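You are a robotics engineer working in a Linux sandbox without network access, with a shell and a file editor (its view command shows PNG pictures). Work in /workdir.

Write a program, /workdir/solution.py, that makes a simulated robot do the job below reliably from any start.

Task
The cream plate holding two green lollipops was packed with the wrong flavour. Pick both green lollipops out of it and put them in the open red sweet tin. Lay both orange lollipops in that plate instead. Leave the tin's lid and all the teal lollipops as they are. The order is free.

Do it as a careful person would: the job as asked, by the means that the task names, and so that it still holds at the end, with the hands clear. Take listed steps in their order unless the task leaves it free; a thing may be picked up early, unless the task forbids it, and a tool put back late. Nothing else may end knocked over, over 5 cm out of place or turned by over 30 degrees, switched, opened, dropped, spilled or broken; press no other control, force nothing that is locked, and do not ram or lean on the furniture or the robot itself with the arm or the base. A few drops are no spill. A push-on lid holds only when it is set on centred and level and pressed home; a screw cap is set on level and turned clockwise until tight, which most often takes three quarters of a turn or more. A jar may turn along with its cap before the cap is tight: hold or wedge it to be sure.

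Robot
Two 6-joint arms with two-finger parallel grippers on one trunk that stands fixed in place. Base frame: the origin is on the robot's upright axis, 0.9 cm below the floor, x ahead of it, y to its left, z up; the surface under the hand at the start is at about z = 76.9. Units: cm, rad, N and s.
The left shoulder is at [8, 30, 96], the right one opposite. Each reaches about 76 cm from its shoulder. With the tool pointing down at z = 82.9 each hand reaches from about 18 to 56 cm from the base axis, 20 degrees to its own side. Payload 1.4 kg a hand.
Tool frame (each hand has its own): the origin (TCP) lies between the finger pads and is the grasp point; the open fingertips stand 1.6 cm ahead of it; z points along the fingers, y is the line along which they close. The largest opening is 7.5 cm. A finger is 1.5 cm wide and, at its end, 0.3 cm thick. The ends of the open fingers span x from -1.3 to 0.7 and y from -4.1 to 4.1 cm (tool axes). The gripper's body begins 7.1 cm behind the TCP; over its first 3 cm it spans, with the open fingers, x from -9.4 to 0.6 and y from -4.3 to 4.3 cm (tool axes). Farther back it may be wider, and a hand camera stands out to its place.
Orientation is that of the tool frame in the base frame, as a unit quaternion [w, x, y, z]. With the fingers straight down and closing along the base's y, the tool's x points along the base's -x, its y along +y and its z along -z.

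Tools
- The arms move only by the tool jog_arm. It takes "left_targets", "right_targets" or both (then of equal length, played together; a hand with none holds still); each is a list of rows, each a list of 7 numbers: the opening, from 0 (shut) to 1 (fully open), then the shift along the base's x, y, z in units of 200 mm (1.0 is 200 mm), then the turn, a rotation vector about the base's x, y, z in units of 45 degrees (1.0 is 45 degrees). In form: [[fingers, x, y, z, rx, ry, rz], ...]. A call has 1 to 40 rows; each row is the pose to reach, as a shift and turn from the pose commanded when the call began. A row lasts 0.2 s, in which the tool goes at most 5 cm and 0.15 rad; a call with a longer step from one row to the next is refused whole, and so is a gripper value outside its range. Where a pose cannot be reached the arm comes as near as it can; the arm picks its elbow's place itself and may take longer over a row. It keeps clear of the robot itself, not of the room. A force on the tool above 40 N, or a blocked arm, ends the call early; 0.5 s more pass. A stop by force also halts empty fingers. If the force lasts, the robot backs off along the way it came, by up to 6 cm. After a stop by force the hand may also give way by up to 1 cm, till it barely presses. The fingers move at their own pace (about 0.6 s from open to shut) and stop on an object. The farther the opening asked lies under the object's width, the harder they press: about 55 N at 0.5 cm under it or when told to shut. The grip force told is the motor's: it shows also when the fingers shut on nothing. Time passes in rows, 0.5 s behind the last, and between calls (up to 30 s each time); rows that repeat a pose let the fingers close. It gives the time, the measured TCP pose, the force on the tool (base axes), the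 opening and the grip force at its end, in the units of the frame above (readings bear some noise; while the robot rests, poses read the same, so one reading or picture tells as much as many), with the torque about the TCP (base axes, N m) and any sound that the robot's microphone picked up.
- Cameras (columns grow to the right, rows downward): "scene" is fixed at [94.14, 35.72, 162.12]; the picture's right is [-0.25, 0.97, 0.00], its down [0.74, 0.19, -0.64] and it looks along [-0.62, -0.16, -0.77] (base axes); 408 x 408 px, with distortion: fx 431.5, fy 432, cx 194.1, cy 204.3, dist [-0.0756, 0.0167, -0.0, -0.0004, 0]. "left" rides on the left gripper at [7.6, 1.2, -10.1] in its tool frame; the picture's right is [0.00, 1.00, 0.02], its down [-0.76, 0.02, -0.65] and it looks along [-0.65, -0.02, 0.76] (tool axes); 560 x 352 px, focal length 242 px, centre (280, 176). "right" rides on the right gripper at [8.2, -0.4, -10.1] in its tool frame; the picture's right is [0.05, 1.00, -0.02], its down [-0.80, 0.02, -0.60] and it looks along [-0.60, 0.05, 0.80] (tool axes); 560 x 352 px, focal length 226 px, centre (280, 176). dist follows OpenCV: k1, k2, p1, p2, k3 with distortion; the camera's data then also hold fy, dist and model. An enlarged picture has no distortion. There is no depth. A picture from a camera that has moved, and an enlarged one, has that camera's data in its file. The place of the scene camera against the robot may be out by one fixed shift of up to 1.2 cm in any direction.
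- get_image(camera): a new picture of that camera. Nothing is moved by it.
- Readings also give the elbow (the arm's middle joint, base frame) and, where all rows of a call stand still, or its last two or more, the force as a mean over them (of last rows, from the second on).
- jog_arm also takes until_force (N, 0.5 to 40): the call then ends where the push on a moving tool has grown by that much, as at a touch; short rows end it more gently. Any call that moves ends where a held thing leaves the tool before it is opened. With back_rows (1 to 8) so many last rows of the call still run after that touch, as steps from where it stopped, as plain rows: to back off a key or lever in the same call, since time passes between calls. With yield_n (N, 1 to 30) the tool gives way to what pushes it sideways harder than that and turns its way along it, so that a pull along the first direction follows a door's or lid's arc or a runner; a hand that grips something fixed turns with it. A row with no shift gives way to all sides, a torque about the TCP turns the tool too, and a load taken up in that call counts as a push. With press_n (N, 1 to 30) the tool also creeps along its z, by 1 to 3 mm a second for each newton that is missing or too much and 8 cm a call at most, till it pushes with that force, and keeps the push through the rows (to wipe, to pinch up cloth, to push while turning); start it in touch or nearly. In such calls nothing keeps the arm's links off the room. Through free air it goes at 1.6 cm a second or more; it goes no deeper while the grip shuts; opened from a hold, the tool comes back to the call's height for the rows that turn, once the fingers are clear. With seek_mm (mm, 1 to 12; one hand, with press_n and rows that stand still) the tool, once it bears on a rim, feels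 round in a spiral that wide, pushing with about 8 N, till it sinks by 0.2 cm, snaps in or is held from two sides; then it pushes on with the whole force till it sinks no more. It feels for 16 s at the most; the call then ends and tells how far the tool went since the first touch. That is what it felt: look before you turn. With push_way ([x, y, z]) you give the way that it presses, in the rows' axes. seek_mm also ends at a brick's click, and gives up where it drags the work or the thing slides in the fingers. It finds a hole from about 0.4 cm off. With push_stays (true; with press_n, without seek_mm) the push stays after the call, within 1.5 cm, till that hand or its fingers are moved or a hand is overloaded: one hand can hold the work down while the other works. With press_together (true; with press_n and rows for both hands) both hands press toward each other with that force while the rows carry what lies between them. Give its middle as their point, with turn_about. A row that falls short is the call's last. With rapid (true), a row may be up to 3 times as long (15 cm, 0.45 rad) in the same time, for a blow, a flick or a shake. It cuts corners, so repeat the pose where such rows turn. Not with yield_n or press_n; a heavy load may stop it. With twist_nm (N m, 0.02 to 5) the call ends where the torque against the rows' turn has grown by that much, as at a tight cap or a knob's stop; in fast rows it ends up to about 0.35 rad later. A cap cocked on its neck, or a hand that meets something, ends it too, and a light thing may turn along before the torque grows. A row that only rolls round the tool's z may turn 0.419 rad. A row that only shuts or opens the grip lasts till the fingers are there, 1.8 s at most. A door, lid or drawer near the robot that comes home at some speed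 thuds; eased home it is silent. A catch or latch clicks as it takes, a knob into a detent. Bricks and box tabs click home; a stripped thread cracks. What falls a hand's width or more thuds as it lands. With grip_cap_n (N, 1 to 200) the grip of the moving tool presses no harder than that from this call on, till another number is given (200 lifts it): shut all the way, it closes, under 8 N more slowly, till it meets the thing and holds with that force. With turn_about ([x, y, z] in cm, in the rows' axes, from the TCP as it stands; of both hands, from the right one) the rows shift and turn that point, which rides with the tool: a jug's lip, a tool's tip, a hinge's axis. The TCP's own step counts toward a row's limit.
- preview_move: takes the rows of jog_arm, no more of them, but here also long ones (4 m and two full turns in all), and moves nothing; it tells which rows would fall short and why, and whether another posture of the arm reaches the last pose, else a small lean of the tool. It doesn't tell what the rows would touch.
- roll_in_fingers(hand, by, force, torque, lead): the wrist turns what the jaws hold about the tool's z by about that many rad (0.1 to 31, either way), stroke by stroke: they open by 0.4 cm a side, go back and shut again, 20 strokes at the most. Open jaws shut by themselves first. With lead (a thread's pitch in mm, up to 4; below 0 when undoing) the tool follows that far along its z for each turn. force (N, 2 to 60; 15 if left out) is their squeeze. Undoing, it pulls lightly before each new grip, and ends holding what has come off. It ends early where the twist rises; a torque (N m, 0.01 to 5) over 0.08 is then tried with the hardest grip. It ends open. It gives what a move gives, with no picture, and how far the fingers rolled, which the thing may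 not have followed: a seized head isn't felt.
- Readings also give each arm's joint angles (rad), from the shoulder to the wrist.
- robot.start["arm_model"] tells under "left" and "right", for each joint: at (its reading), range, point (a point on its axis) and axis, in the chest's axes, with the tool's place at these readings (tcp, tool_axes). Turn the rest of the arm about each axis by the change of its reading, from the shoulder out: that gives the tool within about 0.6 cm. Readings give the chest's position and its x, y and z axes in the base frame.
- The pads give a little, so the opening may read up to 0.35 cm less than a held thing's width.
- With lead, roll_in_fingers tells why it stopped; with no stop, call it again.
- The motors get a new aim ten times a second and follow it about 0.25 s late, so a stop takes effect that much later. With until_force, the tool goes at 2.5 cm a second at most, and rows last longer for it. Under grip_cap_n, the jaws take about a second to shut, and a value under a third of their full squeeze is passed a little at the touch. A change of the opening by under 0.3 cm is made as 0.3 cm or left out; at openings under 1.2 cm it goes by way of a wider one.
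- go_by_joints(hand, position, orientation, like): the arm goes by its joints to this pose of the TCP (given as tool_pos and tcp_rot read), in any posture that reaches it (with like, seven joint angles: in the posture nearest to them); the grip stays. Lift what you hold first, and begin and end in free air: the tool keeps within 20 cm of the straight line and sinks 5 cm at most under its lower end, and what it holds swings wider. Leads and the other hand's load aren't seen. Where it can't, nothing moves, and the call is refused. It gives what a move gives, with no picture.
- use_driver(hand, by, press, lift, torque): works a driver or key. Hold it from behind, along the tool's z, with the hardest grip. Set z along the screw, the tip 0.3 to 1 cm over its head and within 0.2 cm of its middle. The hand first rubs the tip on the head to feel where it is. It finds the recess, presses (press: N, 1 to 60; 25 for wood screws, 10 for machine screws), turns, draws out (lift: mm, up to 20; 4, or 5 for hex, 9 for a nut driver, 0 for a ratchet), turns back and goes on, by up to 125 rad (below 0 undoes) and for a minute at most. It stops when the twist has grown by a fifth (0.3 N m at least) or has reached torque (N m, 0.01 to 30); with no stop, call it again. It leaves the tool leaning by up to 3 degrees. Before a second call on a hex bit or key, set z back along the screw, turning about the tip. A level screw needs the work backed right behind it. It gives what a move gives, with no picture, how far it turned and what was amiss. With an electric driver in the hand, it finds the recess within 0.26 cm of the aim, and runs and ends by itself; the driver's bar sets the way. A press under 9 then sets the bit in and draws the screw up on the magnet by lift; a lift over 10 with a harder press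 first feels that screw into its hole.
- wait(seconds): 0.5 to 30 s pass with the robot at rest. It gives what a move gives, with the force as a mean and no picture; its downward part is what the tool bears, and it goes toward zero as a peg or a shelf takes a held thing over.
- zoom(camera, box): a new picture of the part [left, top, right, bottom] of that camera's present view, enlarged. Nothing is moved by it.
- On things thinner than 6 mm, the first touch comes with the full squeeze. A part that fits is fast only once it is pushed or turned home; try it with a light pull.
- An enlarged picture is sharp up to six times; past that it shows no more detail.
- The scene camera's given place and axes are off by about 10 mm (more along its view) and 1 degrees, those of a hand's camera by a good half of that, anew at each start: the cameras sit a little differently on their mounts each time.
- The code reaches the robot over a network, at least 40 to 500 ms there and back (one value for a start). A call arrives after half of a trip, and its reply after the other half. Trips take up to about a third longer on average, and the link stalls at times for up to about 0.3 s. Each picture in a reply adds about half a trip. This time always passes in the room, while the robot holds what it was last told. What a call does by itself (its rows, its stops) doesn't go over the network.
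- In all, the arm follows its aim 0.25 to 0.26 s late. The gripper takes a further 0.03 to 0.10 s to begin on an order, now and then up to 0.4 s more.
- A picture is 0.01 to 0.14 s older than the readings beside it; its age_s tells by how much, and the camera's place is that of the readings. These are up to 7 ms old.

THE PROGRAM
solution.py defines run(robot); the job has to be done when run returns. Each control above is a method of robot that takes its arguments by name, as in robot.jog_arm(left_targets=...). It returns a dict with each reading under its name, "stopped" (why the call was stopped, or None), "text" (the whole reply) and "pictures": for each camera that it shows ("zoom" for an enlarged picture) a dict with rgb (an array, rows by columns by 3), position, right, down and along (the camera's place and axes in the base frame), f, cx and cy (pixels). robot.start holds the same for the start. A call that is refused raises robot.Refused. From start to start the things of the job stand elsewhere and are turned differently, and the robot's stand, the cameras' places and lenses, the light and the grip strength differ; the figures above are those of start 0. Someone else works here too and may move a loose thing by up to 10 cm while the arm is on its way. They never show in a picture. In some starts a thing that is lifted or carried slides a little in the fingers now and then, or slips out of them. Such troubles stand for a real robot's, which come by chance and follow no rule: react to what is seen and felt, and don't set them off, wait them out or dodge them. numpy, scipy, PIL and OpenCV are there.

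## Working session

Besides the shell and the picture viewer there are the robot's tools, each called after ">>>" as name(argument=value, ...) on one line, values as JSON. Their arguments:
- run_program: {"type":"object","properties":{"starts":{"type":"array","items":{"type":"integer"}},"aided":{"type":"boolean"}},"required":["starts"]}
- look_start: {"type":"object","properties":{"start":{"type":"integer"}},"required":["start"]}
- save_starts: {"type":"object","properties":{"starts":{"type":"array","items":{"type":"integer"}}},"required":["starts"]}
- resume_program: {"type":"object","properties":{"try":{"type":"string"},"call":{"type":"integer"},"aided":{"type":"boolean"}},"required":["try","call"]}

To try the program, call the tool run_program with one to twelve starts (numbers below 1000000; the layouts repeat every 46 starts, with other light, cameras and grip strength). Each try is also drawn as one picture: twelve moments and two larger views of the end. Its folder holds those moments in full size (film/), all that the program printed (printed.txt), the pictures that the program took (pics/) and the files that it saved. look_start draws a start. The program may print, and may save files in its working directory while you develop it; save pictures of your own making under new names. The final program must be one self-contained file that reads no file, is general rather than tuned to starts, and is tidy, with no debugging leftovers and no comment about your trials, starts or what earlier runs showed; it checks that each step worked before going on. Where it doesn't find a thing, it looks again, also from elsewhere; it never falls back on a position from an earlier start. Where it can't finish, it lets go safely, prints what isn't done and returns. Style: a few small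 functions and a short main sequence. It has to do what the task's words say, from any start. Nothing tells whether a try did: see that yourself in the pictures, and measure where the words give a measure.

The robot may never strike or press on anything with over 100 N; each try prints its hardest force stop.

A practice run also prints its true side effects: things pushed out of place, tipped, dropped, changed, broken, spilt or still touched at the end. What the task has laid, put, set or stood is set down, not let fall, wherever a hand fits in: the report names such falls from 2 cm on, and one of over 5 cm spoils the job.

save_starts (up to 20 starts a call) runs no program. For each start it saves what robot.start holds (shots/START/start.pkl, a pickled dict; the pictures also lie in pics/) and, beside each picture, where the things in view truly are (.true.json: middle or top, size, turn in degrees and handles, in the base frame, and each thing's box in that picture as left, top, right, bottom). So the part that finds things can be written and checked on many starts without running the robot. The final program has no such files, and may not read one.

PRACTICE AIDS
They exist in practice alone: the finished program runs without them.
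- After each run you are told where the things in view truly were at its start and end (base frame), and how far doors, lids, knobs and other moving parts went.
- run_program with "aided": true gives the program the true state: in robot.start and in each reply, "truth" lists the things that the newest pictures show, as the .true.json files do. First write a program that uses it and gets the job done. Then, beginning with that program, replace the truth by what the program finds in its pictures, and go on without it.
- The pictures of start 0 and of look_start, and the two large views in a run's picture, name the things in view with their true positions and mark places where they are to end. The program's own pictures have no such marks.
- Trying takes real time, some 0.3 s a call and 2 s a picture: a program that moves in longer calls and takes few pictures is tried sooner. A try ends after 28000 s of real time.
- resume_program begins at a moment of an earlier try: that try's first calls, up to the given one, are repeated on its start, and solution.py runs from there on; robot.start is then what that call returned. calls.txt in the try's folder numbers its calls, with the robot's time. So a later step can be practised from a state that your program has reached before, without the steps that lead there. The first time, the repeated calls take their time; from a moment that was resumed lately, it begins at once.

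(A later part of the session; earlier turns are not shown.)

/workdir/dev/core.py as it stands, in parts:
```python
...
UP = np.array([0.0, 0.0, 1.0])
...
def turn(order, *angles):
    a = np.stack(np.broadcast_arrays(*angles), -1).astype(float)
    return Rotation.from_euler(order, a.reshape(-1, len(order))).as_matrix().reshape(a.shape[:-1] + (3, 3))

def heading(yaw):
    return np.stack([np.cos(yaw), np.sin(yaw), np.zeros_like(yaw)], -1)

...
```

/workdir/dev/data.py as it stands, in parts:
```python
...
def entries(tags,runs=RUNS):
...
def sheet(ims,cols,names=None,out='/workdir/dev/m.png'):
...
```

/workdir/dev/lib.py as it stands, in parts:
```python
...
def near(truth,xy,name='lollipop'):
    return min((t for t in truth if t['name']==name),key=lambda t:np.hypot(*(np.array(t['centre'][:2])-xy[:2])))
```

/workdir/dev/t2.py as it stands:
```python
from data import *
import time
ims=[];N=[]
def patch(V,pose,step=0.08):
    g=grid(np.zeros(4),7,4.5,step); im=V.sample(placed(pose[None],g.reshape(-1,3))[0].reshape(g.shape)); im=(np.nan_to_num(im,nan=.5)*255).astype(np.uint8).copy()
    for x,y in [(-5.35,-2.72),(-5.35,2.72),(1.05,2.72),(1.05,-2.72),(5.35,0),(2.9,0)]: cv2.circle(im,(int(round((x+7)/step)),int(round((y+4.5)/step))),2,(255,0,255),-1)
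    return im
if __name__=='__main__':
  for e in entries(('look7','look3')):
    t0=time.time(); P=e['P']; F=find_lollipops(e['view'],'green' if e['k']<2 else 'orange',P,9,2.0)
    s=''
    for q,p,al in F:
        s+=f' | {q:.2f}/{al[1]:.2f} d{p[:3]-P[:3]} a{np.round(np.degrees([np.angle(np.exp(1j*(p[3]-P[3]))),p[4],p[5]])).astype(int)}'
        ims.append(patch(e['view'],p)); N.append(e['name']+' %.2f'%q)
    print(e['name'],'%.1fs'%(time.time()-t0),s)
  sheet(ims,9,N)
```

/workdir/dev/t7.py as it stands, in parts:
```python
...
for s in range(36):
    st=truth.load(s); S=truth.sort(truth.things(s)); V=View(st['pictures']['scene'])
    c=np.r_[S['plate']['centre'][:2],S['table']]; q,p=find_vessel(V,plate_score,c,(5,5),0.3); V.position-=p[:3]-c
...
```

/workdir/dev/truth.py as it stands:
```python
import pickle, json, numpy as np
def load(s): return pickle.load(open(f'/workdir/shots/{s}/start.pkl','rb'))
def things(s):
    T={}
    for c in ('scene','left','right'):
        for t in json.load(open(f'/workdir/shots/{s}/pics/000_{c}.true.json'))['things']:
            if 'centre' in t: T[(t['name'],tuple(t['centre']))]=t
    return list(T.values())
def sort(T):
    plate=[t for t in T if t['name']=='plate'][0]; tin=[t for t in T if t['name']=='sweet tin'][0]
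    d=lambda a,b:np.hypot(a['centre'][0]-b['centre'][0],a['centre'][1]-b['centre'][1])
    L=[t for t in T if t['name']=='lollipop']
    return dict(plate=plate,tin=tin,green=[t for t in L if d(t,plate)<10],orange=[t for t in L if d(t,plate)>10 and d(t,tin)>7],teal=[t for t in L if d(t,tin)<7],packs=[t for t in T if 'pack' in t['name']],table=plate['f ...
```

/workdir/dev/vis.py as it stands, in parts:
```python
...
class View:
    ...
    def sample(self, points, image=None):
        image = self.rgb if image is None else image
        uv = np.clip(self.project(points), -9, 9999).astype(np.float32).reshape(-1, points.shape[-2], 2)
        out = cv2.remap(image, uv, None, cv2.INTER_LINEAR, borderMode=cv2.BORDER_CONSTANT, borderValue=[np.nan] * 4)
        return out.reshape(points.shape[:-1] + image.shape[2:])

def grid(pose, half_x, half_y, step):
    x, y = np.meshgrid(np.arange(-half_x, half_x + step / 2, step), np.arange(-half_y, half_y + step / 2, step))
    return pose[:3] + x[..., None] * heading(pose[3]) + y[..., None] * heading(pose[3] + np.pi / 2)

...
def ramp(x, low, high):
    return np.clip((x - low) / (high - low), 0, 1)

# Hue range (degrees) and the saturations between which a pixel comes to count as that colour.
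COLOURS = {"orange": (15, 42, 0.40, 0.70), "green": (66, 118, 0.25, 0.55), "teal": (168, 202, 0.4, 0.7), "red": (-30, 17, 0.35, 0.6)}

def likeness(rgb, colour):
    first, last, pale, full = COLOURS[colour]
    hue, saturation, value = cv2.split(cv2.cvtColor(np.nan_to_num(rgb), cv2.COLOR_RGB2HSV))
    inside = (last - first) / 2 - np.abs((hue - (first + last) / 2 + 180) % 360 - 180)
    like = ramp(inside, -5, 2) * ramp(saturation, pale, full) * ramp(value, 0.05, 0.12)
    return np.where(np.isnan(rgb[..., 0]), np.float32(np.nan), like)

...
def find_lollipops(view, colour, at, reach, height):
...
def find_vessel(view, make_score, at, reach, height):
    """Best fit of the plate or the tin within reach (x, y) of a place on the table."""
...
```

View /workdir/dev/m.png

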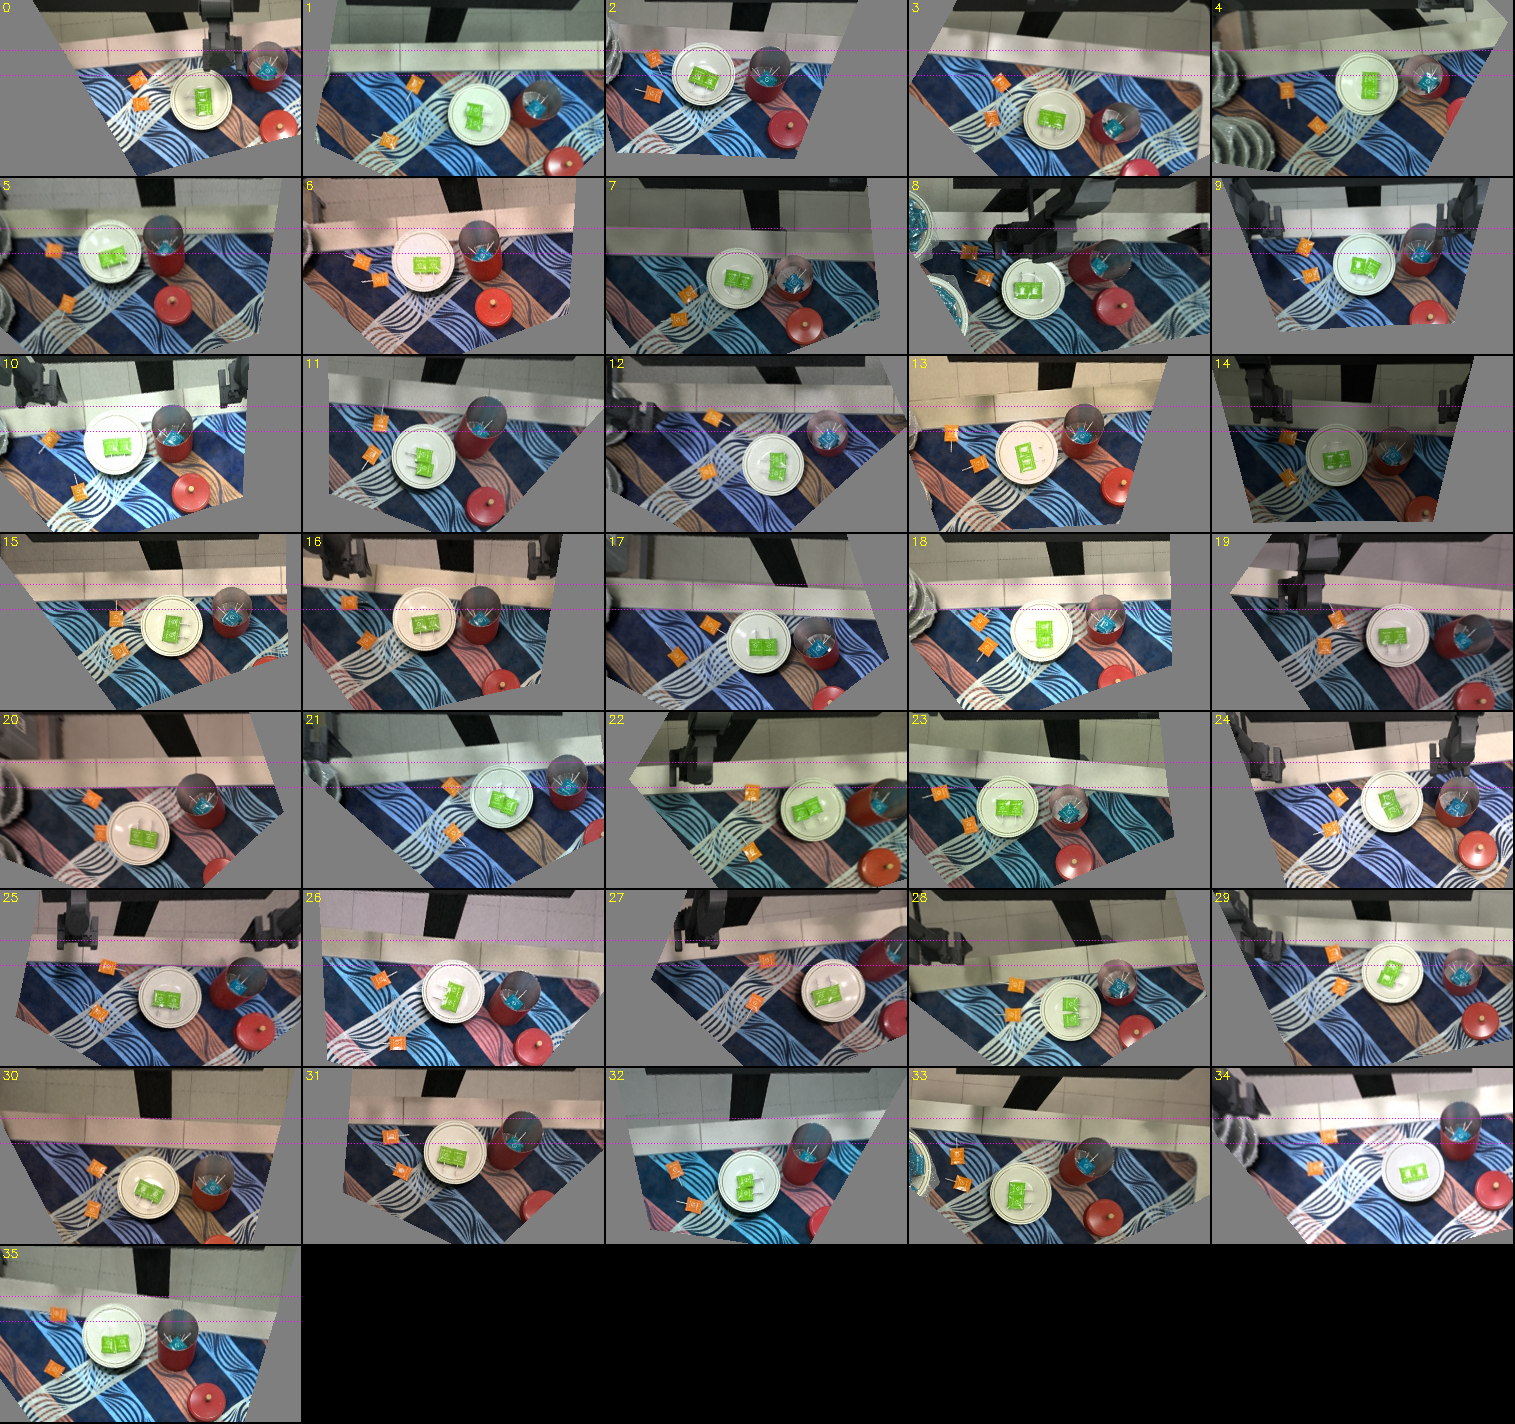

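```bash
cd /workdir; sed -i 's/"teal": (168, 202, 0.4, 0.7)/"teal": (165, 215, 0.45, 0.7)/' dev/vis.py; cat >> dev/vis.py <<'E'

def off_opening(view, tin, points):
    """How far from the tin's axis the lines of sight to these points pass at the height of its rim."""
    rays = points - view.position
    return np.linalg.norm((view.position + rays * (tin[2] + 8 - view.position[2]) / rays[..., 2:] - tin)[..., :2], axis=-1)

def pile_yaw(view, tin):
    points = grid(np.append(tin + 4.2 * UP, 0), 7, 7, 0.25).reshape(-1, 3)
    points = points[(off_opening(view, tin, points) < 7) & (np.linalg.norm((points - tin)[:, :2], axis=1) < 7)]
    teal = np.nan_to_num(likeness(view.sample(points[None]), "teal"))[0]
    yaws = np.radians(np.arange(0, 360, 5.0))
    heads = np.linalg.norm((points - tin + 1.9 * heading(yaws)[:, None])[..., :2], axis=-1) < 3.4
    return yaws[(heads @ (teal - 0.5 * teal.max())).argmax()]
E
cat > dev/t8.py <<'E'
from data import *
import truth
from t2 import patch
L=[]
for s in range(36):
    st=truth.load(s); S=truth.sort(truth.things(s)); V=View(st['pictures']['scene'])
    c=np.r_[S['tin']['centre'][:2],76]; q,p=find_vessel(V,tin_score,c,(6,6),0.4)
    L.append((s,round(q,2),round(np.degrees(pile_yaw(V,p[:3]))),round(S['tin']['yaw']+270)))
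print(L)
ims=[];N=[]
for e in entries(('zoom','endzoom')):
    V=e['view']; c=np.r_[e['at'][:2],76.4]
    t=[t for t in e['truth'] if t['name']=='sweet tin' and np.allclose(t['centre'],e['at'])]
    if t:
        q,p=find_vessel(V,tin_score,c,(6,6),0.4); print(e['name'],'tin',round(q,2),p,np.degrees(pile_yaw(V,p[:3]))); continue
    for col in('green','orange'):
        for q,p,al in find_lollipops(V,col,np.r_[c,0],8,0.4):
            t=near(e['truth'],p); print(e['name'],col,f'{q:.2f}/{al[1]:.2f}',p[:3]-t['centre'],round((np.degrees(p[3])-t['yaw']+180)%360-180)); ims.append(patch(V,p)); N.append(e['name']+' %.2f'%q)
sheet(ims,9,N)
E
python3 dev/t8.py
```

```text
[(0, np.float64(1.29), 190, 186), (1, np.float64(1.19), 170, 182), (2, np.float64(1.47), 180, 177), (3, np.float64(1.3), 165, 174), (4, np.float64(1.3), 195, 187), (5, np.float64(1.21), 185, 182), (6, np.float64(1.41), 190, 184), (7, np.float64(1.29), 180, 179), (8, np.float64(1.31), 145, 180), (9, np.float64(1.3), 190, 180), (10, np.float64(1.47), 190, 185), (11, np.float64(1.43), 175, 176), (12, np.float64(1.11), 190, 180), (13, np.float64(1.41), 185, 185), (14, np.float64(1.24), 185, 177), (15, np.float64(1.33), 190, 181), (16, np.float64(1.46), 175, 175), (17, np.float64(1.45), 190, 178), (18, np.float64(1.39), 190, 182), (19, np.float64(1.26), 145, 174), (20, np.float64(1.49), 185, 181), (21, np.float64(1.39), 190, 186), (22, np.float64(1.13), 155, 182), (23, np.float64(1.34), 180, 174), (24, np.float64(1.49), 180, 187), (25, np.float64(1.36), 170, 178), (26, np.float64(1.44), 170, 177), (27, np.float64(1.15), 155, 185), (28, np.float64(1.13), 190, 186), (29, np.float64(1.05), 180, 177), (30, np.float64(1.41), 175, 177), (31, np.float64(1.43), 170, 179), (32, np.float64(1.37), 190, 184), (33, np.float64(1.36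), 165, 176), (34, np.float64(1.28), 195, 185), (35, np.float64(1.49), 185, 174)]
30/5 zoom green 1.27/0.89 [-0.65  0.02 -0.51] -1
30/5 zoom green 1.15/0.89 [-0.65  0.01 -0.55] -1
30/6 zoom tin 1.73 [59.41 23.95 75.1   0.    0.    0.  ] 185.0
30/7 zoom orange 1.54/1.03 [0.04 0.68 0.34] -1
30/8 zoom orange 1.63/1.14 [-0.22  0.48  0.24] -2
30/32 endzoom orange 1.44/1.43 [-1.37  0.01 -1.19] 1
30/32 endzoom orange 1.54/1.54 [-1.02 -0.11 -0.89] -1
30/33 endzoom tin 1.73 [59.43 23.93 75.12  0.    0.    0.  ] 185.0
14/5 zoom green 1.24/0.96 [-2.47 -1.55 -1.04] 1
14/5 zoom green 1.22/0.96 [-2.31 -1.53 -0.96] 0
14/6 zoom tin 1.36 [48.42  9.65 75.49  0.    0.   -0.01] 180.0
14/7 zoom orange 1.68/1.12 [-1.79 -1.42 -0.45] 1
14/8 zoom orange 1.66/1.15 [-1.97 -1.45 -0.55] 1
14/41 endzoom green 0.91/0.80 [ 0.28  1.23 -1.29] -89
14/41 endzoom green 1.08/1.08 [-0.52  0.9  -1.38] 81
14/41 endzoom orange 1.55/1.55 [-2.65 -1.46 -1.52] 0
14/42 endzoom tin 1.36 [48.39  9.73 75.44  0.    0.   -0.01] 180.0
34/5 zoom green 1.03/0.85 [-2.46 -1.11 -1.23] 0
34/5 zoom green 0.94/0.85 [-2.46 -0.85 -1.2 ] 1
34/6 zoom tin 1.71 [37.96 37.99 76.19  0.    0.01  0.  ] 190.0
34/7 zoom orange 1.30/0.85 [-1.68 -1.16 -0.37] 1
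34/8 zoom orange 1.35/0.81 [-1.4  -1.13 -0.36] 1
34/42 endzoom orange 1.21/0.87 [-2.3  -0.85 -0.82] 2
34/42 endzoom orange 1.28/1.08 [-1.88 -0.89 -1.09] -1
34/43 endzoom tin 1.71 [38.04 37.98 76.24  0.    0.01  0.  ] 200.0
3/5 zoom green 1.32/0.88 [ 2.47 -1.21 -0.65] 0
3/5 zoom green 1.35/0.84 [ 2.55 -1.23 -0.42] 0
3/6 zoom tin 1.55 [63.16 17.85 75.23  0.   -0.01  0.01] 155.0
3/7 zoom orange 1.61/1.61 [ 3.   -1.06  0.14] -1
3/8 zoom orange 1.54/1.01 [ 2.59 -0.99  0.04] 0
3/52 endzoom orange 1.34/1.34 [ 2.49 -1.35 -0.59] 0
3/52 endzoom orange 1.46/1.46 [ 2.42 -1.18 -0.41] -1
3/53 endzoom tin 1.56 [63.18 17.87 75.21  0.   -0.01  0.01] 105.00000000000001
```

View /workdir/dev/m.png

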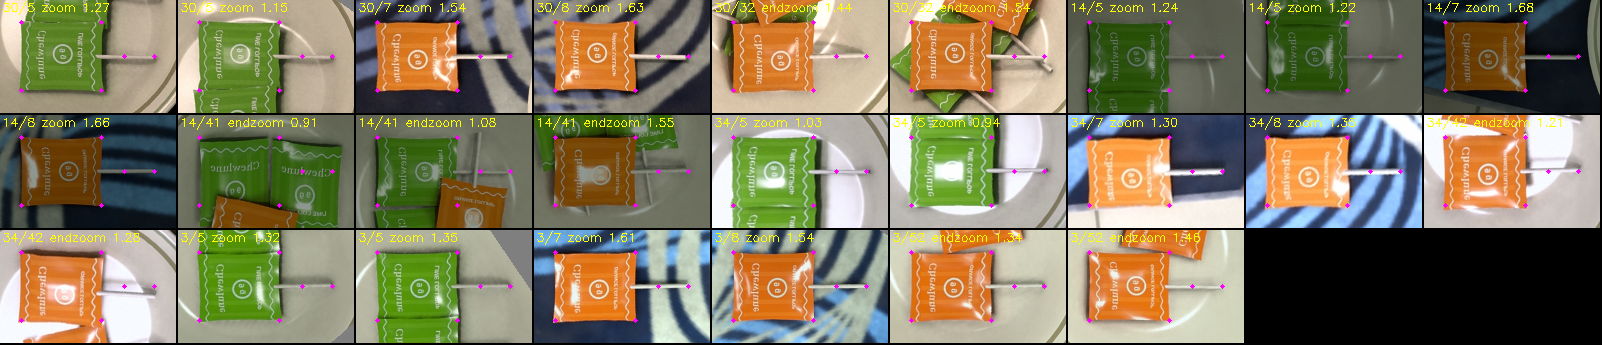

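```bash
cd /workdir; python3 - <<'E'
import sys; sys.path.insert(0,'dev')
from data import *
import truth
for s in (0,4,9,12,15):
    S=truth.sort(truth.things(s)); c=np.array(S['tin']['centre']); y=np.radians(S['tin']['yaw']+90)
    for t in sorted(S['teal'],key=lambda t:t['centre'][2]):
        h=np.array(t['centre'])-2.15*heading(np.radians(t['yaw']))-c
        print(s,(h@turn('Z',y))[:2],round(t['centre'][2]-S['table'],2),round(t['yaw']-S['tin']['yaw']+90)%360,t['tilt'],end=' | ')
    print()
print(S['tin']); print(S['teal'][0])
E
```

```text
0 [1.75 0.04] 0.8 0 0 | 0 [1.76 0.02] 1.6 25 0 | 0 [ 1.8  -0.01] 2.4 340 0 | 0 [1.77 0.09] 3.2 45 0 | 0 [ 1.78 -0.09] 4.0 320 0 | 
4 [1.85 0.04] 0.8 0 0 | 4 [1.85 0.11] 1.6 25 0 | 4 [ 1.81 -0.  ] 2.4 340 0 | 4 [1.75 0.08] 3.2 45 0 | 4 [1.82 0.01] 4.0 320 0 | 
9 [1.75 0.  ] 0.8 0 0 | 9 [1.75 0.01] 1.6 25 0 | 9 [ 1.72 -0.04] 2.4 340 0 | 9 [1.72 0.02] 3.2 45 0 | 9 [ 1.75 -0.08] 4.0 320 0 | 
12 [1.85 0.  ] 0.8 0 0 | 12 [1.75 0.01] 1.6 25 0 | 12 [ 1.82 -0.04] 2.4 340 0 | 12 [1.72 0.12] 3.2 45 0 | 12 [ 1.75 -0.08] 4.0 320 0 | 
15 [1.85 0.01] 0.8 0 0 | 15 [1.83 0.11] 1.6 25 0 | 15 [ 1.83 -0.03] 2.4 340 0 | 15 [1.8  0.12] 3.2 45 0 | 15 [ 1.77 -0.08] 4.0 320 0 | 
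{'name': 'sweet tin', 'centre': [44.9, 32.5, 79.3], 'size': [14.6, 14.6, 8.0], 'yaw': -89.0, 'tilt': 0, 'foot_top_z': [75.3, 83.3], 'box': [430, 176, 542, 255]}
{'name': 'lollipop', 'centre': [45.0, 33.8, 79.3], 'size': [10.7, 5.6, 0.8], 'yaw': 141.0, 'tilt': 0, 'foot_top_z': [78.9, 79.7], 'box': [458, 203, 515, 235]}
```

```bash
cd /workdir; cat > dev/t9.py <<'E'
from data import *
import truth
D=[]
for s in range(36):
    st=truth.load(s); S=truth.sort(truth.things(s)); V=View(st['pictures']['scene'])
    c=np.r_[S['tin']['centre'][:2],76]; q,p=find_vessel(V,tin_score,c,(6,6),0.2); D.append((V,p[:3],S['tin']['yaw']+270))
def py(view,tin,z,r,w):
    points = grid(np.append(tin + z * UP, 0), 7, 7, 0.25).reshape(-1, 3)
    points = points[(off_opening(view, tin, points) < 7) & (np.linalg.norm((points - tin)[:, :2], axis=1) < 7)]
    teal = np.nan_to_num(likeness(view.sample(points[None]), "teal"))[0]
    yaws = np.radians(np.arange(0, 360, 5.0))
    heads = ramp(np.linalg.norm((points - tin + 1.8 * heading(yaws)[:, None])[..., :2], axis=-1), r+w, r-w)
    heads=heads-heads.mean(1,keepdims=True)
    return yaws[(heads @ teal/np.linalg.norm(heads,axis=1)).argmax()]
for z in (3.5,4,4.4):
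  for r in (3,3.4,3.8):
    for w in (0.5,1.2):
        e=np.array([np.degrees(py(V,p,z,r,w))-y for V,p,y in D]); print(z,r,w,'mean %.0f sd %.0f min %.0f max %.0f'%(e.mean(),e.std(),e.min(),e.max()))
E
python3 dev/t9.py
```

```text
3.5 3 0.5 mean 28 sd 35 min -26 max 168
3.5 3 1.2 mean 29 sd 36 min -31 max 173
3.5 3.4 0.5 mean 14 sd 13 min -16 max 55
3.5 3.4 1.2 mean 14 sd 16 min -26 max 55
3.5 3.8 0.5 mean 8 sd 7 min -1 max 35
3.5 3.8 1.2 mean 9 sd 10 min -16 max 40
4 3 0.5 mean 10 sd 10 min -16 max 40
4 3 1.2 mean 10 sd 13 min -21 max 45
4 3.4 0.5 mean 5 sd 7 min -12 max 20
4 3.4 1.2 mean 5 sd 9 min -12 max 25
4 3.8 0.5 mean 0 sd 7 min -19 max 11
4 3.8 1.2 mean 2 sd 9 min -22 max 15
4.4 3 0.5 mean 4 sd 10 min -22 max 20
4.4 3 1.2 mean 4 sd 11 min -22 max 25
4.4 3.4 0.5 mean 0 sd 10 min -27 max 15
4.4 3.4 1.2 mean 1 sd 10 min -27 max 20
4.4 3.8 0.5 mean -3 sd 11 min -32 max 13
4.4 3.8 1.2 mean -1 sd 11 min -32 max 15
```

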